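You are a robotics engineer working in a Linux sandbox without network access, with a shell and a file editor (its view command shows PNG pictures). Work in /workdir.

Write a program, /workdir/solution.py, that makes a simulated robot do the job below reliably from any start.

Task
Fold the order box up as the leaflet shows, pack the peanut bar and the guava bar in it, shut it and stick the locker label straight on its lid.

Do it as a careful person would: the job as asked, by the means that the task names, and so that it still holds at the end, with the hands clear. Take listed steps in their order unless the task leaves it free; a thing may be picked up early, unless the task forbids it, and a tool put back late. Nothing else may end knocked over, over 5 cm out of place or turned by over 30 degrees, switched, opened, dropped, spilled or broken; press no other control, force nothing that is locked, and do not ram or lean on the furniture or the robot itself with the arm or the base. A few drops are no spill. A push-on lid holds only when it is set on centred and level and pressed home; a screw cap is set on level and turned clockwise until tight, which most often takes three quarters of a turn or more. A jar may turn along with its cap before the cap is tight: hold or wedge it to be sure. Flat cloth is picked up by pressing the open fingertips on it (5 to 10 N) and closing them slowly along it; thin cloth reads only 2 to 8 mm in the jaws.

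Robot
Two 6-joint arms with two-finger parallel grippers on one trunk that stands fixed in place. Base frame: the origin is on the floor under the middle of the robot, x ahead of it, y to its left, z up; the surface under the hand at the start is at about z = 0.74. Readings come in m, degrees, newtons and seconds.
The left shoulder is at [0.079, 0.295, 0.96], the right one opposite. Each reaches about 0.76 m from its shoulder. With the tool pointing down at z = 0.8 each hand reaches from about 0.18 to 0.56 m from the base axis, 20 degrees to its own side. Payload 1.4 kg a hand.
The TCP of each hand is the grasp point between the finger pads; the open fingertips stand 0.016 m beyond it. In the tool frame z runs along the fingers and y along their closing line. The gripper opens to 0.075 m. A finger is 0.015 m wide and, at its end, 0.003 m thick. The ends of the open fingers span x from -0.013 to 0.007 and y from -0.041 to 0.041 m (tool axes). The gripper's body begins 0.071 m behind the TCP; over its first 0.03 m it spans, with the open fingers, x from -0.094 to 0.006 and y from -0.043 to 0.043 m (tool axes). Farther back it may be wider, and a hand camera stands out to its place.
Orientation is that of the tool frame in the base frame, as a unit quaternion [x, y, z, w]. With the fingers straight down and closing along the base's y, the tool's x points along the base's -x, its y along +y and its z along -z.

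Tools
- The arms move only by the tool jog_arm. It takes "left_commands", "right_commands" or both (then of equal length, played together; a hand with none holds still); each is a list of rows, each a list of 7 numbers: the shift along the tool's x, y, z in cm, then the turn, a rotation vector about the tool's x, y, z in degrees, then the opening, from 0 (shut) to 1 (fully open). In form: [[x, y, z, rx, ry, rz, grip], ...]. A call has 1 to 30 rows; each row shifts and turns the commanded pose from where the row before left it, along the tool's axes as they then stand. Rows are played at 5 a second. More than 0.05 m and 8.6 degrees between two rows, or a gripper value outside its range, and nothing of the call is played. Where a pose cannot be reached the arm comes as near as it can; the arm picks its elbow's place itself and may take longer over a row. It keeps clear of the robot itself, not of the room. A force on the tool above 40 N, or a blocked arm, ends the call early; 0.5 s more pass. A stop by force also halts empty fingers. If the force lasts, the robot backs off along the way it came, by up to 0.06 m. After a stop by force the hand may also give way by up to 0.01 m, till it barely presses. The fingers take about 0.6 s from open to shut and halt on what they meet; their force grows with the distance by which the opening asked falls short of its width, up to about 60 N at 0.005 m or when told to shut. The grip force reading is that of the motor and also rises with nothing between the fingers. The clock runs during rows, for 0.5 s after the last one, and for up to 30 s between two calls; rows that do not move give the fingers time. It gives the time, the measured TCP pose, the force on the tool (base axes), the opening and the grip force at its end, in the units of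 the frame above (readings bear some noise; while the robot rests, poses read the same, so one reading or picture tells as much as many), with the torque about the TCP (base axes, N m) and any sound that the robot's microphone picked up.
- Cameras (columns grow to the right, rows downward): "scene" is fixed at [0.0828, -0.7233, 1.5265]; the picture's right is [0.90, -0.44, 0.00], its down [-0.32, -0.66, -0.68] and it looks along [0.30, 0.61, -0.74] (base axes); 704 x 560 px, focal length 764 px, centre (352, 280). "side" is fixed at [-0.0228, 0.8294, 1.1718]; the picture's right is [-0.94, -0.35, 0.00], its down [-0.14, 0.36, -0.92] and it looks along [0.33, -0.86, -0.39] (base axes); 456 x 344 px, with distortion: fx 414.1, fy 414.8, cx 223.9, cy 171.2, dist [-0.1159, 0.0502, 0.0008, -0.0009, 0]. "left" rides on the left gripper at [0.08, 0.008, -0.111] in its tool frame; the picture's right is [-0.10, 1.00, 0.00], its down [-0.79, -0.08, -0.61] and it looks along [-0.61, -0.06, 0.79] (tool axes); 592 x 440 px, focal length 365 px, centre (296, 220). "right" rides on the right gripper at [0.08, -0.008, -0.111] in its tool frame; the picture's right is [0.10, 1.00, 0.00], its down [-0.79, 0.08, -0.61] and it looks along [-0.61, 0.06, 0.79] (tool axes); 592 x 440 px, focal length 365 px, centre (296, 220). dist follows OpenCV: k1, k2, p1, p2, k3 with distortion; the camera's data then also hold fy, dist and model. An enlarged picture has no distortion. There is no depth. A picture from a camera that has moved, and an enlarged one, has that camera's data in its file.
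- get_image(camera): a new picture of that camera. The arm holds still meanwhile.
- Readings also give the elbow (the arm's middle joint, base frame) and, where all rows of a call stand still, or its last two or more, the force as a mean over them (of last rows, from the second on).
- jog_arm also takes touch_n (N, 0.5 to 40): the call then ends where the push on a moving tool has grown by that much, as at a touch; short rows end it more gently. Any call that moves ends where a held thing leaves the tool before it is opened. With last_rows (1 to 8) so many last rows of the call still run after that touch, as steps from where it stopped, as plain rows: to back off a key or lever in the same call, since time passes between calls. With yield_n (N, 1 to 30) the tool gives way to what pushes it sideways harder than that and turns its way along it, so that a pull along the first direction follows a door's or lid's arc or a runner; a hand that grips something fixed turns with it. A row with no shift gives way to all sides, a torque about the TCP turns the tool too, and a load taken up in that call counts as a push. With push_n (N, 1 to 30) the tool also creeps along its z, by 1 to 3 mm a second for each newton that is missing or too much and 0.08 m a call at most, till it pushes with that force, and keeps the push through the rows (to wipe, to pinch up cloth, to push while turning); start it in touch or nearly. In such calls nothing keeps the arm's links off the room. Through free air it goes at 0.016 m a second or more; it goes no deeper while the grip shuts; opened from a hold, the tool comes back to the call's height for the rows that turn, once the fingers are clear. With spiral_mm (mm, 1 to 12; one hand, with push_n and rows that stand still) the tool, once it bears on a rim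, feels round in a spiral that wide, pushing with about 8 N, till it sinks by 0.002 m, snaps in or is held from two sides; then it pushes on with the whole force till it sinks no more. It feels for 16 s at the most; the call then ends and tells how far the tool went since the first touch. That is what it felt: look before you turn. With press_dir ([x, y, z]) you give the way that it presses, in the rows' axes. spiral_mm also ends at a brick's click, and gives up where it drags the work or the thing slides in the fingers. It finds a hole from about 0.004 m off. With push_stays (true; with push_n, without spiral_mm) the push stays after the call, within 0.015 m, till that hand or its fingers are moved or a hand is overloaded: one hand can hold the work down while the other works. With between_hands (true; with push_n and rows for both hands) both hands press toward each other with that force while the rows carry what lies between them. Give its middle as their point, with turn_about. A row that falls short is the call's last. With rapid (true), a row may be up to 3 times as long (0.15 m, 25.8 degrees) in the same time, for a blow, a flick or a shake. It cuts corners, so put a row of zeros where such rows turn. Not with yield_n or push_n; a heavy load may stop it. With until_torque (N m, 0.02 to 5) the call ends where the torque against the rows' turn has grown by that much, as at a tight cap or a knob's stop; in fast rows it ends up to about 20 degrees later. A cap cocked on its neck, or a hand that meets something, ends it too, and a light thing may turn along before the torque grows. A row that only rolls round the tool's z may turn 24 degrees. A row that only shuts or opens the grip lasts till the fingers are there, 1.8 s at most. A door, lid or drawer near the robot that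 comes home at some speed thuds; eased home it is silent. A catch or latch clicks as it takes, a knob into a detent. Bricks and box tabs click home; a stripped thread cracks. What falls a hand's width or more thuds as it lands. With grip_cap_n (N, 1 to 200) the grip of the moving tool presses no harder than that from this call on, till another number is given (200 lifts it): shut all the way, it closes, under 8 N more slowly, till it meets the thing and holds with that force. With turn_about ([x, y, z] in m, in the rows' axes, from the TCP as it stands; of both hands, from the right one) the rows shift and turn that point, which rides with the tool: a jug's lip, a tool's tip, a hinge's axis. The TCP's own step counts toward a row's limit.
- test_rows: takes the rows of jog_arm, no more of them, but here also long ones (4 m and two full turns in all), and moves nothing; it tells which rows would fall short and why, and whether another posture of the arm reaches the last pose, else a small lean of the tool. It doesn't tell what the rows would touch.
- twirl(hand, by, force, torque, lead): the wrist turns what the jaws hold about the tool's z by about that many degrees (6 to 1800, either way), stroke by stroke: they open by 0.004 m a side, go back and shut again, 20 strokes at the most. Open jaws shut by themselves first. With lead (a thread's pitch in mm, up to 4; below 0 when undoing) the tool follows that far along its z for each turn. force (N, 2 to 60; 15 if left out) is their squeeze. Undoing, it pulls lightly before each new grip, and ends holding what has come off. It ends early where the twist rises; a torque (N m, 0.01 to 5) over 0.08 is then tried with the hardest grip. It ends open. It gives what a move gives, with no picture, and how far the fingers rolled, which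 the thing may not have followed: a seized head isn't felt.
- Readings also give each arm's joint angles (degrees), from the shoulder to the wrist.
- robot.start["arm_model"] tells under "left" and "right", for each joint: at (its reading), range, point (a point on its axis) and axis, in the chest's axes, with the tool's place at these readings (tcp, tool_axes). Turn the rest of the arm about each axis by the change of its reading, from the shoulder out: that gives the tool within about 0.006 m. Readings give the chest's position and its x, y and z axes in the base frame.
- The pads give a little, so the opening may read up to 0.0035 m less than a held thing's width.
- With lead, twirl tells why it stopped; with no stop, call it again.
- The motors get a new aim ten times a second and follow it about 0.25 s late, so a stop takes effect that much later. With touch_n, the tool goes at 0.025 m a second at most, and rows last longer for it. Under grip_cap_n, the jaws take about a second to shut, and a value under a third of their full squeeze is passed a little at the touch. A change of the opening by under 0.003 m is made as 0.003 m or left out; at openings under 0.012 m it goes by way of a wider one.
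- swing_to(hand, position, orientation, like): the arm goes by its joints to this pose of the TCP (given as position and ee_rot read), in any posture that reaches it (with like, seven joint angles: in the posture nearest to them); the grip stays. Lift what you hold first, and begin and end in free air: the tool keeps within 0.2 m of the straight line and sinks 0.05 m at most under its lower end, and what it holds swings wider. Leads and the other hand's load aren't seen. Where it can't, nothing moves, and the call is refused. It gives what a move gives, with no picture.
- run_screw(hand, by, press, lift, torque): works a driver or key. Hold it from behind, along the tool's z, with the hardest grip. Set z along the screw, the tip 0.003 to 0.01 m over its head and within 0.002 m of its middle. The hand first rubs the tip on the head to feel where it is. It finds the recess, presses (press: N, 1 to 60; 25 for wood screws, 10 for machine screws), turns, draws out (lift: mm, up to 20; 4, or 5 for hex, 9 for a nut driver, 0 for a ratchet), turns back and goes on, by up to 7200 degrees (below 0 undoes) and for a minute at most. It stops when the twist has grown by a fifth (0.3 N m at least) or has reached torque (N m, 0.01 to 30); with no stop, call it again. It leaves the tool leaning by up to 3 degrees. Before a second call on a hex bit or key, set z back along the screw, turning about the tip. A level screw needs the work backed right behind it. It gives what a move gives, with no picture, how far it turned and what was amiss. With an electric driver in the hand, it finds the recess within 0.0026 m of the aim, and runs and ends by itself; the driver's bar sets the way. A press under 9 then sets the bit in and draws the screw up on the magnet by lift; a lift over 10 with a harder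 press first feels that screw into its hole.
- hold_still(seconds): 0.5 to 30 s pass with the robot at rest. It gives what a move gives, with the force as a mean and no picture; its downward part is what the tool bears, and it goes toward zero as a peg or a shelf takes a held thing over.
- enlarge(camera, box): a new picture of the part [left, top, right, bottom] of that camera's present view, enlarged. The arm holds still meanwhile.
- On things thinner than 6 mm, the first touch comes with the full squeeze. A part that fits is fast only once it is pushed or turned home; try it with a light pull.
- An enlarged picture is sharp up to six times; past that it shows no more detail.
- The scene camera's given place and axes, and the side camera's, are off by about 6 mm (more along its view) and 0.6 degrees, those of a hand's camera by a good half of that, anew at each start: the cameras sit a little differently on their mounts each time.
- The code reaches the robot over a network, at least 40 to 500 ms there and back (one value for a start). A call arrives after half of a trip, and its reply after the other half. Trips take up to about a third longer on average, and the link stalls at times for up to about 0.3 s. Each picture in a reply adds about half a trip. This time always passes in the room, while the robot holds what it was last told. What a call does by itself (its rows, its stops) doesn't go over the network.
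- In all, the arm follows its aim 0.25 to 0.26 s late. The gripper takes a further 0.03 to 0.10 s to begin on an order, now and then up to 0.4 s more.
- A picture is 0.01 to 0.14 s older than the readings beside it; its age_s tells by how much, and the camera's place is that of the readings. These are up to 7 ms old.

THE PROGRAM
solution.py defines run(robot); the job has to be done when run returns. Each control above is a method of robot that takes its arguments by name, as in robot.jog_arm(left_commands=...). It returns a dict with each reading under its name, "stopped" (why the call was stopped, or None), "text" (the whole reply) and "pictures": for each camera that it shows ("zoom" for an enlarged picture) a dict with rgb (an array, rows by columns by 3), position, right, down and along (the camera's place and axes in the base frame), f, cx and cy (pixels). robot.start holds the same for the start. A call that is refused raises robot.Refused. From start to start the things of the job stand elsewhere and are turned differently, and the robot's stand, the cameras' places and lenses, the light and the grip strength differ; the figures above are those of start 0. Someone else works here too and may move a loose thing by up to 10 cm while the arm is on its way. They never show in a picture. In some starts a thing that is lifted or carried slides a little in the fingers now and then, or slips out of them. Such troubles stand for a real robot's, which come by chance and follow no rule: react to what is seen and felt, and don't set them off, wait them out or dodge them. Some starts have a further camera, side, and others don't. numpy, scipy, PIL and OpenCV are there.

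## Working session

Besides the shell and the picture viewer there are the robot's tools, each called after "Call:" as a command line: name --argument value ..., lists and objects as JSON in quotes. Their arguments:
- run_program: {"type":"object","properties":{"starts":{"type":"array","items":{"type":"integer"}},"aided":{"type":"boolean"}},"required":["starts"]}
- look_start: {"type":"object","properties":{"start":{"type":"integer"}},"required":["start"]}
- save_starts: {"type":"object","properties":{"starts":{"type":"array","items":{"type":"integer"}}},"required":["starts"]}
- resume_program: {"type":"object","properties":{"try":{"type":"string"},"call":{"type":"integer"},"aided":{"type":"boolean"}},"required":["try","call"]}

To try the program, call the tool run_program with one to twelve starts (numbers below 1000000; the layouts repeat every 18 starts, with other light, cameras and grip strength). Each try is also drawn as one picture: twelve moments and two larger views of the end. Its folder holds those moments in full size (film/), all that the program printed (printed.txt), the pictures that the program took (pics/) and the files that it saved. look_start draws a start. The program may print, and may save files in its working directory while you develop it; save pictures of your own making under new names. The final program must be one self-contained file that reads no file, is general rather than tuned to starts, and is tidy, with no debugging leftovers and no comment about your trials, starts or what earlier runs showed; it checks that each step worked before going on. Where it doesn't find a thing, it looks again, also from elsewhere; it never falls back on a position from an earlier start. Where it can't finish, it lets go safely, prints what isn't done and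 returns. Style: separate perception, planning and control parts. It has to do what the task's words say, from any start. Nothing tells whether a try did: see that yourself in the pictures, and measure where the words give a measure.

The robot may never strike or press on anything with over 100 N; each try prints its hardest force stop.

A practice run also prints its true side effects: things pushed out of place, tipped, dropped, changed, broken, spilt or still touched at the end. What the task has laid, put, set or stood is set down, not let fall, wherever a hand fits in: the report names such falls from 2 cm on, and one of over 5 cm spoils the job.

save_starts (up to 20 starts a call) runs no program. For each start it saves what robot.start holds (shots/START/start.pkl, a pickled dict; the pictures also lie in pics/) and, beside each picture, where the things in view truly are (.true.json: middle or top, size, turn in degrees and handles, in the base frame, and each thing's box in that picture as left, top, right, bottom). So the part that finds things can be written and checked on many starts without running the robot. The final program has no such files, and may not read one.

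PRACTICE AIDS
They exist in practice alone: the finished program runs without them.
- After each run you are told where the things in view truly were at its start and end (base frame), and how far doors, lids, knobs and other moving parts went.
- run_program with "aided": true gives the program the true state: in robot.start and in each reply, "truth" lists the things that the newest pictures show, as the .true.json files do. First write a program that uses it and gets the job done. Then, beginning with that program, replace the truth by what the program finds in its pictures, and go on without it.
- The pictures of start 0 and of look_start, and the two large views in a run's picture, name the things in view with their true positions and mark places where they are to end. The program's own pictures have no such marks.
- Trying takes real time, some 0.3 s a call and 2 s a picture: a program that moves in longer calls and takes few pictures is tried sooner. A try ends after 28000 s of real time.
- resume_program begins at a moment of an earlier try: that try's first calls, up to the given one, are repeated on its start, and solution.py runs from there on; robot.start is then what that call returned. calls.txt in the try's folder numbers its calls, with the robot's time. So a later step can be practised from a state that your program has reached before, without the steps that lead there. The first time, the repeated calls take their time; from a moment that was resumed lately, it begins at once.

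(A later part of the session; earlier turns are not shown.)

```bash
cd /workdir && cat src/f2_moves.py src/f3_places.py
```

```text
BAR_BALLS = np.vstack([chain_of_balls((-34, y, 0, 10), (34, y, 0, 10), 4) for y in (-17, 17)])


def bar_grips(bar, hand_leans):
    """Ways to take a bar by its long sides: the tip pose in the bar's frame, and the steps up to the lift."""
    for side, turn, lean in product(SIDES, (0, 180), hand_leans):
        held = standing(hand(0, lean), np.array([-0.005, 0, -0.004]), 0.06)
        grasp = bar @ pose(rot(Z, turn)) @ held
        yield side, lean, held, [Step(drawn_back(grasp, 0.075), WIDEST), Step(drawn_back(grasp, 0.025), WIDEST, exact=True),
                                 Step(grasp, WIDEST, pace=0.005), Step(grasp, squeeze=5.0),
                                 Step(shifted(grasp, 0.015 * Z), check=True)]


def bar_packs(world, bar, across):
    """Ways to lay a bar from front to back in the tray, this many mm left of its middle. The hand
    leans toward the robot there, so that it clears the lid."""
    moves = []
    for side, lean, held, steps in bar_grips(bar, [(-30, 0), (-36, 0)]):
        def laid(back, height, opening=0.0, inward=0.0, **more):
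            place = np.array([back, across - np.sign(across) * inward, height + 10]) * MM
            return Step(world.box @ pose(p=place) @ held, opening, **more)

        steps = steps + [laid(-2, 80, inward=10), laid(-2, 66, inward=5, exact=True), laid(0, 8), laid(9, 4, pace=0.004),
                         laid(9, 0, push=-3 * Z, pace=0.003), laid(9, 0), laid(9, 0, 0.06, squeeze=FULL_GRIP),
                         laid(2, 25, 0.06), laid(-6, 80, 0.06, 10)]
        moves.append(Move(side, steps, (lean[0] / 60) ** 2, lean))
    return moves


def bar_shifts(bar, goals):
    """Ways to put a bar down elsewhere on the table; each goal comes with its cost."""
    moves = []
    for side, lean, held, steps in bar_grips(bar, list(product((-45, -30, -15, 0, 15, 25), (0, -12, 12)))):
        for cost, goal in goals:
            laid = goal @ held
            ending = [Step(shifted(laid, 0.015 * Z)), Step(laid, push=-3 * Z, pace=0.004), Step(laid),
                      Step(laid, WIDEST, squeeze=FULL_GRIP), Step(shifted(laid, 0.05 * Z), WIDEST)]
            moves.append(Move(side, steps + ending, cost + (lean[0] / 40) ** 2 + (lean[1] / 10) ** 2, (lean, goal[:2, 3])))
    return moves


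def front_holds(world, side):
    """Ways to hold the tray by pinching its front wall."""
    moves = []
    for out in (38, 30, 46):
        def at(height, opening, press=0.0, **more):
            R = world.box[:3, :3] @ hand(-SIGN[side] * 90, (0, SIGN[side] * out))
            return Step(pose(R, apply(world.box, np.array([-56.5, SIGN[side] * 38, height]) * MM)), opening * MM, -press * Z, **more)

        steps = [at(85, 34), at(33, 34, exact=True), at(33, 0, squeeze=25.0), at(33, 0, 12)]
        moves.append(Move(side, steps, abs(out - 38) / 16, out, ["front"]))
    return moves


# The left hand's heading and lean as it sweeps a wing from 0 to 165 degrees
WING_SWEEP = [(70, 8, 50), (60, -12, 45), (50, -28, 34), (45, -42, 22)]


def wing_folds(world, side, goal):
    name, mirror = side + " wing", SIGN[side]
    course, moves = there_and_back(world.angles[name], goal, 22), []
    states = [{name: angle, "lid": world.angles["lid"] + 8 * effort * cos(angle * 0.75)} for angle, effort, _ in course]
    frames = [world.frames(**state)[name] for state in states]
    for turn in (0, -20, 20):
        steps = []
        for (angle, effort, dwell), state, frame in zip(course, states, frames):
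            heading, ahead, out = (np.interp(angle, np.linspace(0, 165, 4), column) for column in zip(*WING_SWEEP))
            tip = pose(world.box[:3, :3] @ hand(mirror * (heading + turn), (ahead, mirror * out)), apply(frame, [0.158, mirror * 0.117, 0]))
            steps.append(Step(against(frame, name, tip, -frame[:3, 2])[0], 0.0, 2.8 * effort * frame[:3, 2], state,
                              dwell=dwell, tracked=effort == 1))
        first, last = (shifted(steps[i].tip, -0.015 * frames[i][:3, 2]) for i in (0, -1))
        clear = 0.04 * mirror * world.box[:3, 1] + 0.02 * Z
        steps = [Step(shifted(first, clear)), Step(first, exact=True)] + steps
        steps += [Step(tip, angles=steps[-1].angles) for tip in (last, shifted(last, clear))]
        moves.append(Move(side, steps, abs(turn) / 40, turn))
    return moves


def tuck_folds(world, goal):
    """Ways to pinch the tuck flap of the upright lid and bend it forward; the upper finger alone then
    presses it on, along the lid, so that the lid's own crease stays as it is."""
    leaning = {"lid": -3.0}
    upright, hinge, moves, start = Hinge(world, "tuck"), Hinge(world, "tuck", **leaning), [], world.angles["tuck"]
    for side, flip, slant, along in product(SIDES, (1, -1), (15, 30, 45), (0, 20, 40)):
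        finger = OuterFinger(hinge, 53.4, -SIGN[side] * along, flip, -SIGN[side] * slant)

        def pressing(angle, force, **more):
            tilt, overlap, opening, back = (np.interp(angle, [100, goal], ends) for ends in ((16, 22), (19, 24), (20, 32), (0.1, 0.4)))
            step = finger.under(angle, tilt, overlap, opening, pace=0.005, **more)
            return replace(step, push=force * (back * world.box[:3, 0] - Z))

        grip = Step(pose(astride(upright, start, flip, finger.slant), upright.point(finger.along, 39, start)))
        steps = [Step(drawn_back(grip.tip, 0.05), 0.04), Step(grip.tip, 0.04, exact=True), grip, grip]
        folds = carried(world, "tuck", grip, [{"tuck": a, **leaning} for a in span(start, 80, 21)[1:]])
        steps += [replace(step, push=-6.5 * sin(step.angles["tuck"]) * Z) for step in folds]
        steps += [pressing(105, 6), pressing(goal, 5.5, dwell=SETTING), pressing(95, 1.5), pressing(70, 0)]
        steps += [replace(steps[-1], tip=drawn_back(shifted(steps[-1].tip, 0.008 * Z), by)) for by in (0.0, 0.05)]
        moves.append(Move(side, steps, (slant / 60) ** 2, (flip, slant, along)))
    return moves


def lid_shuts(world):
    """Ways to shut the lid: one finger bends the tuck flap far in, the other closes on the lid behind
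    it, and the two carry that wedge down until the flap is inside the front wall. The rear finger
    then presses the lid home."""
    moves, lid, tuck = [], max(world.angles["lid"], 0.0), world.angles["tuck"]
    for side, slant in product(SIDES, (15, 25, 35)):
        def facing(lean):
            R = world.box[:3, :3] @ rot(Y, -lean) @ hand(-90 * SIGN[side], (0, slant * SIGN[side]))
            return R, SIGN[side] * R[:, 1]

        def on(name, beyond, state):
            frame = world.frames(**state)[name]
            return apply(frame, np.array([223.6 + beyond, SIGN[side] * 32, -1.5]) * MM), frame[:3, 2]

        def wedge(down, bent, spare, push=0.0, clear=0.0, **more):
            state = {"lid": down, "tuck": bent}
            R, rearward = facing(max(down - 38, 0))
            (front, _), (ridge, inward) = on("tuck", 30, state), on("lid", 0, state)
            opening = min((ridge - front) @ inward / (rearward @ inward) + spare * MM, WIDEST)
            return Step(pose(R, front + rearward * opening / 2 + clear * MM * Z), opening, -push * Z, state, 0.005, **more)

        def pressing(down, lean, push, clear=0.0, **more):
            state = {"lid": down, "tuck": 100.0}
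            R, rearward = facing(lean)
            return Step(pose(R, on("lid", -32, state)[0] - 0.02 * rearward + clear * MM * Z), 0.04, -push * Z, state, 0.005, **more)

        steps = [wedge(lid, tuck, 30, clear=35), wedge(lid, tuck, 30, clear=15, exact=True)]
        steps += [wedge(lid + 3, 85, 20, 2, tracked=True), wedge(lid + 8, 105, 10, 2.8, tracked=True)]
        steps += [wedge(down, np.interp(down, [20, 45], [108, 116]), 0, np.interp(down, [20, 60], [3, 1.8]), tracked=True)
                  for down in span(lid + 20, 75, 16)]
        steps[-1].check = True
        steps += [pressing(76, 15, 2), pressing(78, -6, 2), pressing(90, -6, 3), pressing(91, -6, 10, dwell=SETTING),
                  pressing(90, -6, 0), pressing(90, -6, 0, 50)]
        moves.append(Move(side, steps, abs(slant - 25) / 30, slant))
    return moves


def label_grip(label, angle, flip, skew, slant):
    """The tip pose that pinches the label's near edge by its faces, with the hand raised by the angle."""
    R = rot(Z, skew) @ rot(Y, angle - 90) @ hand(-90 * flip, (0, slant))
    return label @ pose(R, (-0.011, 0, 0.003))


def lid_middle(world):
    return pose(world.box[:3, :3], apply(world.frames()["lid"], [0.1689, 0, -CARD / 2]))


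def label_takes(world, label):
    """Ways to pinch the part of the label that stands out from the feeder and to peel it off; each
    ends in the pose in which that grip lays it on the lid."""
    moves = []
    for side, way in product(SIDES, product((40, 48, 56, 64), (1, -1), (-30, -15, 0, 15, 30, 40), (0, -15, -30))):
        grip, laid = label_grip(label, *way), label_grip(lid_middle(world), *way)
        under = shifted(grip, -0.004 * Z)
        steps = [Step(drawn_back(grip, 0.06), 0.04), Step(drawn_back(under, 0.025), 0.04), Step(under, 0.04, exact=True),
                 Step(grip, 0.02), Step(grip, 0.01), Step(grip, squeeze=25.0), Step(drawn_back(shifted(grip, 0.012 * Z), 0.002), pace=0.003),
                 Step(drawn_back(shifted(grip, 0.03 * Z), 0.02), pace=0.004, check=True), Step(shifted(laid, 0.05 * Z)), Step(laid)]
        moves.append(Move(side, steps, ((way[0] - 35) / 25) ** 2 + (way[2] / 35) ** 2 + (way[3] / 50) ** 2, way))
    return moves


def label_laying(world, side, laid):
    """The steps that lay the label down, and those that draw the lower finger out from under it."""
    opened = shifted(laid, 0.005 * laid[:3, 1] * np.sign(laid[2, 1]))
    out = shifted(opened, -0.025 * unit(laid[:3, 2] * [1, 1, 0] + world.box[:3, 0]))
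    return Move(side, [Step(shifted(laid, 0.03 * Z)), Step(shifted(laid, 0.02 * Z), exact=True), Step(laid, pace=0.003),
                       Step(laid, push=-2 * Z, check=True), Step(opened, 0.01), Step(opened, 0.01, squeeze=FULL_GRIP),
                       Step(out, 0.01, pace=0.003), Step(drawn_back(out, 0.03), 0.01)])


def label_holds(world, side):
    """Ways to press the label's far part on the lid while the other hand still has its near edge."""
    moves, lid = [], lid_middle(world)
    for heading, ahead, out in product((-90, -60, -30, 0), (0, 12, 24), (25, 40)):
        tip = lid @ standing(hand(SIGN[side] * heading, (ahead, SIGN[side] * out)), np.array([0.012, SIGN[side] * 0.024, 0]))
        steps = [Step(drawn_back(tip, 0.045)), Step(shifted(tip, 0.008 * Z), exact=True), Step(tip, pace=0.003), Step(tip, push=-6 * Z)]
        moves.append(Move(side, steps, (out / 80) ** 2, (heading, ahead, out)))
    return moves


def label_rubs(world):
    """Ways to rub the label on, row by row: the fingers press on its middle and spread to its ends."""
    moves, lid = [], lid_middle(world)
    for side, lean in product(SIDES, (0, -12, -24)):
        steps = []
        for row in (0.015, 0.0, -0.015):
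            tip = lid @ standing(hand(0, (lean, 0)), row * X)
            steps += [Step(shifted(tip, 0.008 * Z), 0.004, exact=True), Step(tip, 0.004, pace=0.003)]
            steps += [Step(tip, opening, -7 * Z) for opening in np.linspace(0.004, 0.066, 7)]
            steps += [steps[-1], Step(tip, 0.066), Step(shifted(tip, 0.01 * Z), 0.066)]
        moves.append(Move(side, [Step(shifted(steps[0].tip, 0.03 * Z))] + steps, (lean / 24) ** 2, lean))
    return moves
RIM = EDGES[EDGES[:, 6] > 0][::4, :3]  # points round the flat blank
NEAR_RIM = RIM[RIM[:, 0] < 0.115]  # those that stay low once the lid is up
BLANK_MIDDLE = pose(p=(0.05, 0.0, 0.0))


def lying(x, y, yaw=0.0, height=CARD / 2):
    return pose(rot(Z, yaw), (x, y, TABLE + height))


def rim_gaps(block, boxes, rim=RIM):
    return block.gaps((apply(np.array(boxes), rim), 0.0)).min(axis=-1)


def blank_costs(world, boxes, berth):
    """How near the flat blank comes, in each of these poses, to what stands on the table for good."""
    blocks = [block for name, block in world.blocks().items() if name not in BARS] + [SHELF]
    return sum(crowding(rim_gaps(block, boxes), berth) for block in blocks)


def work_place(world):
    """Where both hands can get at the box from all sides. While the lid lies back, it needs room before the leaflet."""
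    xs, ys = np.arange(0.352, 0.39, 0.004), np.arange(0.03, 0.108, 0.005)
    boxes = np.array([lying(x, y) for x, y in product(xs, ys)])
    is_open, blocks = world.angles["back"] < 60, world.blocks()
    costs = ((((0.374 if is_open else 0.386, 0.03) - boxes[:, :2, 3]) / (0.02, 0.05)) ** 2).sum(axis=1)
    costs += 14 * crowding(rim_gaps(blocks["feeder"], boxes, NEAR_RIM), 0.1)
    if is_open and "leaflet" in blocks:
        costs += crowding(rim_gaps(blocks["leaflet"], boxes), 0.04) + 300 * np.maximum(0, -rim_gaps(blocks["leaflet"], boxes))
    return boxes[costs.argmin()]


def first_place_costs(world, boxes):
    """How ill each pose of the flat blank suits the first fold, for which a finger needs table before its front edge."""
    boxes, goal = np.array(boxes), work_place(world)
    front = apply(boxes, np.array([[-0.1153, -0.06, 0], [-0.1153, 0.06, 0]]))[..., 0]
    yaws = np.array([yaw_of(box) for box in boxes])
    return ((((boxes - goal)[:, :2, 3] / [0.07, 0.05]) ** 2).sum(axis=1) + (yaws / 16) ** 2 + 4 * blank_costs(world, boxes, 0.015)
            + 6 * crowding(front.mean(axis=1) - world.table_edge, 0.042) + 60 * crowding(front.max(axis=1) - SHELF_FRONT, 0.075))


def first_places(world):
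    """The poses of the flat blank that promise most for the first fold."""
    boxes = [lying(*place) for place in product(np.arange(0.3, 0.47, 0.008), np.arange(-0.03, 0.16, 0.03), range(-24, 25, 8))]
    return [boxes[i] for i in np.argsort(first_place_costs(world, boxes))[:14]]


def blank_course(world, goal):
    """Poses through which the flat blank slides to the goal."""
    start, goal = world.box @ BLANK_MIDDLE, goal @ BLANK_MIDDLE
    distance, angle = gap(start, goal)
    shares, courses = np.linspace(0, 1, int(max(distance / 0.02, angle / 8)) + 2)[1:], []
    for detour in product(np.arange(-0.06, 0.07, 0.02), repeat=2):
        course = [shifted(blend(start, goal, s), sin(180 * s) * np.r_[detour, 0]) @ inv(BLANK_MIDDLE) for s in shares]
        courses.append((blank_costs(world, course, 0.02).sum() + 10 * np.hypot(*detour), course))
    return min(courses, key=lambda entry: entry[0])[1]


def slides(world, course, side):
    """Ways for one hand to press on its own end of the flat blank and to take it through these poses."""
    moves, press, boxes = [], 6.0, np.array([world.box] + course)
    spots = [(u, s * v) for s in (1, -1) for u, v in ((0, 185), (0, 122), (35, 185), (-35, 185), (-86, 60), (-85, 115), (85, 115), (170, 55), (250, 30))]
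    for spot, heading, lean in product(spots, (-40, 0, 40), product((0, -20, -35), (0, 20))):
        points = apply(boxes, np.array([*spot, 1.5]) * MM)
        aside = (SIGN[side] * (points - (boxes @ BLANK_MIDDLE)[:, :3, 3])[:, 1]).min()
        if aside > 0.07 and points[:, 0].min() > world.table_edge + 0.03:
            tips = standing(hand(heading, (lean[0], SIGN[side] * lean[1])), points)
            steps = [Step(shifted(tips[0], 0.04 * Z)), Step(shifted(tips[0], 0.005 * Z)), Step(tips[0], push=-press * Z, pace=0.003)]
            steps += [Step(tip, push=press * (0.38 * unit(way) - Z)) for tip, way in zip(tips[1:], np.diff(points, axis=0))]
            steps += [steps[-1], Step(tips[-1], push=-press * Z), Step(tips[-1]), Step(shifted(tips[-1], 0.04 * Z))]
            moves.append(Move(side, steps, (np.hypot(*lean) / 45) ** 2 + (heading / 120) ** 2 + 0.1 / aside, (spot, heading, lean)))
    return moves


def box_returns(world, goal):
    """Ways to pinch the front wall, once that is up, and to take the box to the goal."""
    hinge, angle, moves = Hinge(world, "front"), world.angles["front"], []
    for side, flip, slant, along in product(SIDES, (1, -1), (-20, 0, 20, 40), (38, -38)):
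        tip = pose(astride(hinge, angle, flip, SIGN[side] * slant), hinge.point(along, 38, angle))
        boxes = [blend(world.box, goal, share) for share in span(0, 1, 0.3)]
        steps = [Step(drawn_back(tip, 0.05), 0.034), Step(tip, 0.034, exact=True), Step(tip, squeeze=25.0)]
        steps += [Step(box @ inv(world.box) @ tip, box=box) for box in boxes]
        last = steps[-1]
        steps += [replace(last, exact=True), replace(last, opening=0.034, squeeze=FULL_GRIP), Step(drawn_back(last.tip, 0.05), 0.034, box=goal)]
        moves.append(Move(side, steps, (slant / 50) ** 2, (flip, slant, along)))
    return moves


def needed_room(world, course):
    """Points of the table that the box passes on its course and that the fingers need round it afterward."""
    work = work_place(world)
    boxes = course + [blend(course[-1], work, s) for s in (0.5, 1.0)]
    margins = grid(np.linspace(-0.07, 0.09, 6), np.linspace(-0.26, 0.26, 15), 0.0).reshape(-1, 3)
    return np.vstack([apply(np.array(boxes), RIM).reshape(-1, 3), apply(work, margins)])


def bar_room(bar, points):
    return Block(bar, BAR / 2).gaps((points, 0.0)).min()


def bar_rests(world, name, points):
    """Free places for a bar, clear of these points, each with a cost. From those near the robot it can't be packed."""
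    others = [block for other, block in world.blocks().items() if other != name]
    outline, goals = grid(np.linspace(-0.06, 0.05, 6), np.linspace(-0.04, 0.04, 4), 0.0).reshape(-1, 3), []
    for x, y, sign in product(np.arange(0.32, 0.58, 0.03), np.arange(0.24, 0.5, 0.03), (1, -1)):
        goal = lying(x, sign * y, 0, BAR[2] / 2)
        room = min([bar_room(goal, points)] + [rim_gaps(block, [goal], outline)[0] - block.berth for block in others])
        if room > 0.012 and x > world.table_edge + 0.08:
            goals.append((crowding(room, 0.04) + 4 * gap(goal, world.bars[name])[0] + 3 * np.hypot(x - 0.44, y - 0.33), goal))
    goals.sort(key=lambda entry: entry[0])
    near = [(cost + 5, goal) for cost, goal in goals if goal[0, 3] < 0.4]
    return [entry for entry in goals if entry[1][0, 3] > 0.4][:7] + near[:3]
```

```bash
cd /workdir && cat src/d_plan.py src/b_model.py
```

```text
# ==============================================================================================
# PLANNING: the room that arms and things take up, and the choice among ways to make a move
# ==============================================================================================

def chain_of_balls(a, b, count):
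    return np.linspace(a, b, count) / 1000


FINGER_BALLS = np.vstack([chain_of_balls((3, 1.5, 12, 3), (0, 3, -10, 6), 3),
                          chain_of_balls((-3, 1.5, 12, 3), (-17, 3, -11, 6), 3),
                          chain_of_balls((-2, 5, -22, 8), (-7, 12, -52, 13), 3),
                          chain_of_balls((-22, 5, -23, 8), (-42, 10, -52, 13), 3),
                          chain_of_balls((-25, 12, -54, 13), (-80, 8, -62, 12), 3)])
HAND_BALLS = np.vstack([chain_of_balls((x, -30, -77, 17), (x, 30, -77, 17), 3) for x in (-80, -44, -9)]
                       + [chain_of_balls((-44, 0, -105, 32), (-44, 0, -180, 32), 4),
                          chain_of_balls((-80, 0, -100, 15), (-80, 0, -100, 15), 1),
                          chain_of_balls((0, 0, -122, 9), (65, 0, -122, 9), 5)])
CAMERA_BALL = np.array([0.088, 0.009, -0.122, 0.019])
LINK_BALLS = {3: np.vstack([chain_of_balls((74, 0, 58, 34), (74, 0, 76, 34), 2),
                            chain_of_balls((7, 0, 0, 50), (52, 0, 70, 32), 3)]),
              2: chain_of_balls((58, 0, 59, 36), (247, 0, 64, 46), 6),
              1: chain_of_balls((0, 0, 140, 45), (-10, 0, 305, 80), 4)}
FINGERS = 2 * len(FINGER_BALLS)  # the first balls of an arm cover its fingers,
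FINGER_ENDS = 12  # and the first of those the fingers' ends
HAND = FINGERS + len(HAND_BALLS) + 1


def arm_balls(chain, q, opening):
    """The middles and radii of balls that cover an arm, for any number of postures."""
    frames = chain.frames(q)
    mirror = np.tile([[1, 1, 1, 1], [1, -1, 1, 1]], (len(FINGER_BALLS), 1))
    hand = np.vstack([np.repeat(FINGER_BALLS, 2, axis=0) * mirror, HAND_BALLS, CAMERA_BALL * [1, SIGN[chain.side], 1, 1]])
    spread = np.zeros((HAND, 3))
    spread[:FINGERS, 1] = mirror[:, 1] / 2
    middles = [apply(frames[-1] @ TIP_TO_TCP, hand[:, :3] + np.asarray(opening)[..., None, None] * spread)]
    middles += [apply(frames[link], balls[:, :3]) for link, balls in LINK_BALLS.items()]
    radii = np.concatenate([hand[:, 3]] + [balls[:, 3] for balls in LINK_BALLS.values()])
    return np.concatenate(middles, axis=-2).astype(np.float32), radii.astype(np.float32)


def ball_gaps(a, b):
    """For each posture in a, the least room between its balls and any of those in b."""
    here, there = a[0].reshape(-1, 3), b[0].reshape(-1, 3)
    squares = (here ** 2).sum(1)[:, None] + (there ** 2).sum(1) - 2 * here @ there.T
    room = (np.sqrt(np.abs(squares)) - np.resize(b[1], len(there))).min(axis=1)
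    return (room.reshape(a[0].shape[:-1]) - a[1]).min(axis=-1)


SHELF = Block(pose(p=(SHELF_FRONT - 0.12, 0.0, SHELF_TOP - 0.1)), np.array([0.12, 0.49, 0.1]), 0.03, 6.0)
SHOULDERS = {side: Block(pose(p=ARM_BASE[side] + [0.01, 0, -0.01]), np.array([0.05, 0.05, 0.06]), 0.03, 6.0)
             for side in SIDES}
ARM_BERTH = 0.035
LEAST_ROOM = 0.008  # nearer to itself than this, the robot cuts a move short


def panel_block(name, frame):
    outline = PANELS[name].outline
    low, high = outline.min(axis=0), outline.max(axis=0)
    if name.endswith("wing"):
        low = low + [0.015, 0, 0]
    weight = {"ear": 0.7, "tuck": 1.0, "wing": 4.0}.get(name.split()[-1], 1.5)
    return Block(frame @ pose(p=(low + high) / 2), (high - low) / 2 + [0, 0, CARD / 2], 0.012, weight)


def crowding(room, berth):
    return np.maximum(0, 1 - room / berth) ** 2


@dataclass
class Step:
    """A waypoint of the fingertips."""
    tip: np.ndarray
    opening: float = 0.0
    push: np.ndarray = field(default_factory=lambda: np.zeros(3))  # the force that they exert there
    angles: dict = field(default_factory=dict)  # the creases that have moved by then
    pace: float = 0.008  # the way covered in one row
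    exact: bool = False  # whether the arm is trimmed onto this step before it goes on
    dwell: float = 0.0  # the seconds for which it then waits, so that a crease sets
    tracked: bool = False  # whether what the load takes from this step is made up in the next
    squeeze: float = 0.0  # if given, the fingers take their opening at rest, and from then on grip no harder than this
    check: bool = False  # whether the move goes on from here only once the outcome has been checked
    box: np.ndarray = None  # where the box is by then, if it is taken along


@dataclass
class Move:
    side: str
    steps: list
    cost: float = 0.0
    note: object = None
    pinches: list = None  # the panels between the fingers of a hand that holds the box


class Planner:
    def __init__(self, world, arms):
        self.world, self.arms = world, arms
        self.random = np.random.default_rng(0)

    def obstacles(self, step):
        world = self.world
        blocks = dict(world.blocks(), shelf=SHELF)
        if world.box is not None:
            frames = panel_frames({**world.angles, **step.angles}, world.box if step.box is None else step.box)
            blocks.update({name: panel_block(name, frame) for name, frame in frames.items()})
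        return blocks

    def gaps(self, balls, step, touched):
        """The room that each posture leaves to each obstacle at a step. Fingers may meet the touched ones,
        and their ends may come close to whatever lies flat."""
        gaps = {"table": (balls[0][..., FINGER_ENDS:, 2] - balls[1][FINGER_ENDS:]).min(axis=-1) - TABLE}
        blocks = {"table": Block(np.eye(4), np.zeros(3), 0.012)}
        for name, block in self.obstacles(step).items():
            flat = block.frame[2, 3] + np.abs(block.frame[2, :3]) @ block.half < TABLE + 0.006
            if not flat:
                blocks[name] = block
                gaps[name] = block.gaps(balls)[..., FINGER_ENDS if touched is None else FINGERS * (name in touched):].min(axis=-1)
        return gaps, blocks

    def as_read(self, side, q, pushes=None):
        """The joint angles that the robot reads in true postures, or that it is asked for to push there."""
        lead = 0.0 if pushes is None else np.einsum("...i,...ij", pushes, AS_BUILT[side].give(q))
        return q - self.arms[side].model.offsets + lead

    def own_room(self, side, q, openings, pushes=None):
        """The room between each posture and the robot's stand, as the robot itself reckons it."""
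        balls = arm_balls(AS_BUILT[side], self.as_read(side, q, pushes), openings)
        return np.minimum(SHELF.gaps(balls).min(axis=-1), SHOULDERS[side].gaps(balls)[..., :HAND].min(axis=-1))

    def costs(self, side, tips, openings, pushes, steps, touched):
        """How cramped each row of tip poses is, apart from the other arm; and its joint angles."""
        chain = self.arms[side].chain
        q = chain.inverse(tips)
        margin = np.minimum(joint_margin(self.as_read(side, q)), joint_margin(self.as_read(side, q, pushes)) + 3).min(axis=1)
        steady = np.nan_to_num(np.abs(np.diff(q, axis=1, prepend=q[:, :1]))).max(axis=(1, 2)) < 120
        able = np.flatnonzero((margin > 0) & steady)
        costs = np.full(len(tips), np.inf)
        if len(able):
            openings = np.broadcast_to(openings, q.shape[:2])[able]
            middles, radii = arm_balls(chain, q[able], openings)
            worst = {}
            for i, step in enumerate(steps):
                gaps, blocks = self.gaps((middles[:, min(i, middles.shape[1] - 1)], radii), step, touched)
                for name, block in blocks.items():
                    worst[name] = np.maximum(worst.get(name, 0), block.weight * crowding(gaps[name], block.berth))
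            own = self.own_room(side, q[able], openings, pushes[able]).min(axis=1)
            total = sum(worst.values()) + 1.5 * crowding(margin[able], 12.0) + 6 * crowding(own, 0.025)
            costs[able] = np.where(own > LEAST_ROOM, total, np.inf)
        return costs, q

    def ranked(self, moves, touched):
        """The moves that can be made, cheapest first, each with its joint angles."""
        found = []
        for side in SIDES:
            own = [move for move in moves if move.side == side]
            if own:
                tips = np.array([[step.tip for step in move.steps] for move in own])
                openings = np.array([[step.opening for step in move.steps] for move in own])
                pushes = np.array([[step.push for step in move.steps] for move in own])
                costs, q = self.costs(side, tips, openings, pushes, own[0].steps, touched)
                found += [(replace(m, cost=m.cost + c), j) for m, c, j in zip(own, costs, q) if np.isfinite(c)]
        if not found:
            raise Failure("no arm reaches there")
        return sorted(found, key=lambda entry: entry[0].cost)

    def between_arms(self, side, q, openings, other_q, other_openings, pushes=None, other_pushes=None):
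        """The cost of each posture of one arm beside all the given postures of the other."""
        other = OTHER[side]
        true = ball_gaps(arm_balls(self.arms[side].chain, q, openings),
                         arm_balls(self.arms[other].chain, other_q, other_openings))
        read = ball_gaps(arm_balls(AS_BUILT[side], self.as_read(side, q), openings),
                         arm_balls(AS_BUILT[other], self.as_read(other, other_q), other_openings))
        if pushes is not None:
            read = np.minimum(read, ball_gaps(arm_balls(AS_BUILT[side], self.as_read(side, q, pushes), openings),
                                              arm_balls(AS_BUILT[other], self.as_read(other, other_q, other_pushes), other_openings)))
        return 6 * crowding(np.minimum(true, read), ARM_BERTH) + 20 * (read < LEAST_ROOM)

    def best(self, moves, touched, limit=np.inf):
        move = self.ranked(moves, touched)[0][0]
        if move.cost > limit:
            raise Failure("there is no room for the hand")
        return move

    def best_beside(self, moves, touched, other):
        """The best move that keeps clear of the other hand's."""
        other_q = self.arms[other.side].chain.inverse(np.array([step.tip for step in other.steps]))

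        def cost(entry):
            openings, other_openings = (np.array([step.opening for step in move.steps]) for move in (entry[0], other))
            return entry[0].cost + self.between_arms(entry[0].side, entry[1], openings, other_q, other_openings).max()

        return min(self.ranked(moves, touched)[:40], key=cost)[0]

    def best_with_hold(self, moves, touched, holds):
        """The best move together with a way for the other hand to hold the box down meanwhile."""
        ranked, best = self.ranked(moves, touched), None
        for side in SIDES:
            own = [entry for entry in ranked if entry[0].side == side][:25]
            options = [hold for hold in holds if hold.side != side]
            if not own or not options or own[0][0].cost > ranked[0][0].cost + 3:
                continue
            states = options[0].steps[-1:] + [step for step in own[0][0].steps if step.angles and step.box is None]
            tips = np.array([hold.steps[-1].tip for hold in options])
            spans = np.array([hold.steps[-1].opening for hold in options])
            pushes = np.array([[hold.steps[-1].push] for hold in options])
            costs, q = self.costs(OTHER[side], tips[:, None], spans[:, None], pushes, states, options[0].pinches)
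            costs += [hold.cost for hold in options]
            fair = np.argsort(costs)[:min(150, np.isfinite(costs).sum())]
            for move, joints in own:
                if not len(fair) or (best and move.cost + costs[fair[0]] >= best[0]):
                    break
                twist = np.max([np.abs(np.cross(s.tip[:3, 3] - tips[fair, :3, 3], s.push)[:, 2]) for s in move.steps], 0)
                total = move.cost + costs[fair] + (twist / (0.35 + 3 * spans[fair])) ** 4 + self.between_arms(
                    OTHER[side], q[fair, 0], spans[fair], joints, np.array([step.opening for step in move.steps]),
                    options[0].steps[-1].push, np.array([step.push for step in move.steps]))
                if best is None or total.min() < best[0]:
                    best = (total.min(), move, options[fair[total.argmin()]])
        if best is None:
            raise Failure("the box can't be held there")
        return replace(best[1], cost=best[0]), best[2]

    def way(self, side, goal, opening, load=None):
        """Tip poses that lead through free air from where the arm is aimed to the goal."""
        arm, other = self.arms[side], self.arms[OTHER[side]]
        ends = arm.chain.inverse(np.array([arm.aim, goal]))
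        if np.isnan(ends).any():
            raise Failure("out of the arm's reach")
        s = np.linspace(0, 1, 25)[:, None]
        bends = np.hstack([6.75 * s * (1 - s) ** 2, 6.75 * s ** 2 * (1 - s)])
        straight = arm.chain.forward(ends[0] + s * (ends[1] - ends[0]))
        length = np.linalg.norm(np.diff(straight[:, :3, 3], axis=0), axis=1).sum()
        best, reach = (np.inf, np.zeros((2, 3)), None), min(0.06, 0.01 + length / 3)
        detours = np.array([[Z * a, Z * b] for a, b in ((0, 0), (1, 1), (2, 0.3), (0.3, 2), (2, 2))]) * reach * 0.6
        for _ in range(5):
            q = arm.chain.inverse(shifted(straight, bends @ detours))
            for detour, path in zip(detours, q):
                cost = 4 * np.linalg.norm(detour, axis=1).sum()
                if cost < best[0] and joint_margin(self.as_read(side, path[2:-2])).min() > -2:
                    cost += self._way_cost(side, path[1:-1], opening, other, load)
                    best = min(best, (cost, detour, path), key=lambda entry: entry[0])
            if best[0] - 4 * np.linalg.norm(best[1], axis=1).sum() < 0.4:
                break
            detours = best[1] + reach * self.random.normal(size=(14, 2, 3)) * 0.7
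        if best[2] is None:
            raise Failure("no free way for the arm")
        return best[2], best[0]

    def _way_cost(self, side, path, opening, other, load):
        chain = self.arms[side].chain
        balls = arm_balls(chain, path, opening)
        if load is not None:
            balls = (np.concatenate([balls[0], apply(chain.forward(path), load[:, :3])], axis=1),
                     np.concatenate([balls[1], load[:, 3]]))
        gaps, blocks = self.gaps(balls, Step(None), ())
        gaps["table"] = balls[0][..., 2].min(axis=-1) - TABLE - 0.012
        costs = sum(2 * block.weight * crowding(gaps[name], block.berth + 0.006) for name, block in blocks.items())
        costs += 10 * crowding(self.own_room(side, path, opening), 0.03)
        return (costs + self.between_arms(side, path, opening, other.true_joints, other.opening)).sum() / 2
# ----------------------------------------------------------------------------------------------
# The order box: rigid panels on creases. Its frame lies in the middle of the bottom panel,
# with x toward the lid, y to the left and z up.
# ----------------------------------------------------------------------------------------------

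CARD = 0.003  # thickness of the board


class Panel:
    """A panel as it lies in the flat blank. Corners are in mm; a third entry marks that the
    edge from that corner on is a crease and not a cut."""

    def __init__(self, parent, pivot, axis, corners, holes=()):
        self.parent = parent
        self.pivot = np.array([pivot[0], pivot[1], 0.0]) / 1000
        self.axis = np.asarray(axis, float)
        self.outline = np.array([[c[0], c[1], 0.0] for c in corners]) / 1000
        self.holes = [np.array([[c[0], c[1], 0.0] for c in hole]) / 1000 for hole in holes]
        self.edges = np.vstack([self._sample(self.outline, [len(c) == 2 for c in corners], 1.0)]
                               + [self._sample(hole, [True] * len(hole), -1.0) for hole in self.holes])
        self.outward = np.cross(Z, self.axis)

    @staticmethod
    def _sample(loop, is_cut, outward, spacing=0.004):
        """Rows of a point on the edge, the way out of the panel there, and whether the edge is cut."""
        following, rows = np.roll(loop, -1, axis=0), []
        outward *= np.sign(np.cross(loop, following)[:, 2].sum())
        for a, b, cut in zip(loop, following, is_cut):
            count = int(np.linalg.norm(b - a) / spacing + 0.1)
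            rows += [[*(a + (i + 0.5) / count * (b - a)), *(outward * np.cross(unit(b - a), Z)), cut] for i in range(count)]
        return rows


def make_panels():
    c = "crease"
    notch = [(-115.3 + 10.5 * np.sin(a), 10.5 * np.cos(a)) for a in np.linspace(0, np.pi, 7)]
    corner = [(255 + 22 * np.sin(a), 55.7 + 22 * np.cos(a)) for a in np.linspace(0, np.pi / 2, 6)]
    slots = [[(a * 18, b * 84.6), (a * 42, b * 84.6), (a * 42, b * 89), (a * 18, b * 89)]
             for a in (1, -1) for b in (1, -1)]
    panels = {
        "bottom": Panel("table", (56.5, 0), Y,
                        [(56.5, 93.2, c), (-56.5, 93.2, c), (-56.5, -93.2, c), (56.5, -93.2, c)], slots),
        "front": Panel("bottom", (-56.5, 0), Y,
                       [(-56.5, 90, c), (-115.3, 90)] + notch + [(-115.3, -90, c), (-56.5, -90, c)]),
        "back": Panel("table", (56.5, 0), -Y, [(56.5, 90, c), (114.2, 90, c), (114.2, -90, c), (56.5, -90, c)]),
        "lid": Panel("back", (114.2, 0), -Y, [(114.2, 82, c), (223.6, 82, c), (223.6, -82, c), (114.2, -82, c)]),
        "tuck": Panel("lid", (223.6, 0), -Y,
                      [(223.6, 77.7)] + corner + [(u, -v) for u, v in corner[::-1]] + [(223.6, -77.7, c)]),
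    }
    ear = [(113, 90), (111.1, 118.2), (96.9, 143), (64, 143), (59.5, 138.4), (59.5, 90, c)]
    wing = [(218.8, 82), (201.5, 131.5), (164, 131.5), (149, 122.8), (137, 113.8), (126.2, 103), (120, 92.4),
            (118, 82, c)]
    inner = [(54.3, 158.1), (51, 215), (41, 215), (39, 218.3), (21, 218.3), (19, 215)]
    inner += [(-u, v) for u, v in inner[:0:-1]] + [(-54.3, 158.1, c)]
    outer = [(58.3, 93.2), (58.3, 151.3, c), (-58.3, 151.3), (-58.3, 93.2, c)]
    top = [(54.5, 151.3), (54.5, 158.1, c), (-54.5, 158.1), (-54.5, 151.3, c)]
    for side, s in SIGN.items():
        def mirrored(corners, along=1.0):
            return [(along * p[0], s * p[1]) + tuple(p[2:]) for p in corners]
        panels[side + " front ear"] = Panel("front", (0, s * 90), s * X, mirrored(ear, -1.0))
        panels[side + " back ear"] = Panel("back", (0, s * 90), s * X, mirrored(ear))
        panels[side + " wing"] = Panel("lid", (0, s * 82), s * X, mirrored(wing))
        panels[side + " outer"] = Panel("bottom", (0, s * 93.2), s * X, mirrored(outer))
        panels[side + " top"] = Panel(side + " outer", (0, s * 151.3), s * X, mirrored(top))
        panels[side + " inner"] = Panel(side + " top", (0, s * 158.1), s * X, mirrored(inner))
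    return panels


PANELS = make_panels()


def panel_frames(angles, box=np.eye(4)):
    """For each panel, the pose that carries its points in the flat blank to where they are.
    The bottom's angle, like the back wall's, is that by which it is tipped up about the crease between them."""
    frames = {}
    for name, panel in PANELS.items():
        frames[name] = frames.get(panel.parent, box) @ turn_about(panel.pivot, panel.axis, angles.get(name, 0.0))
    return frames
```

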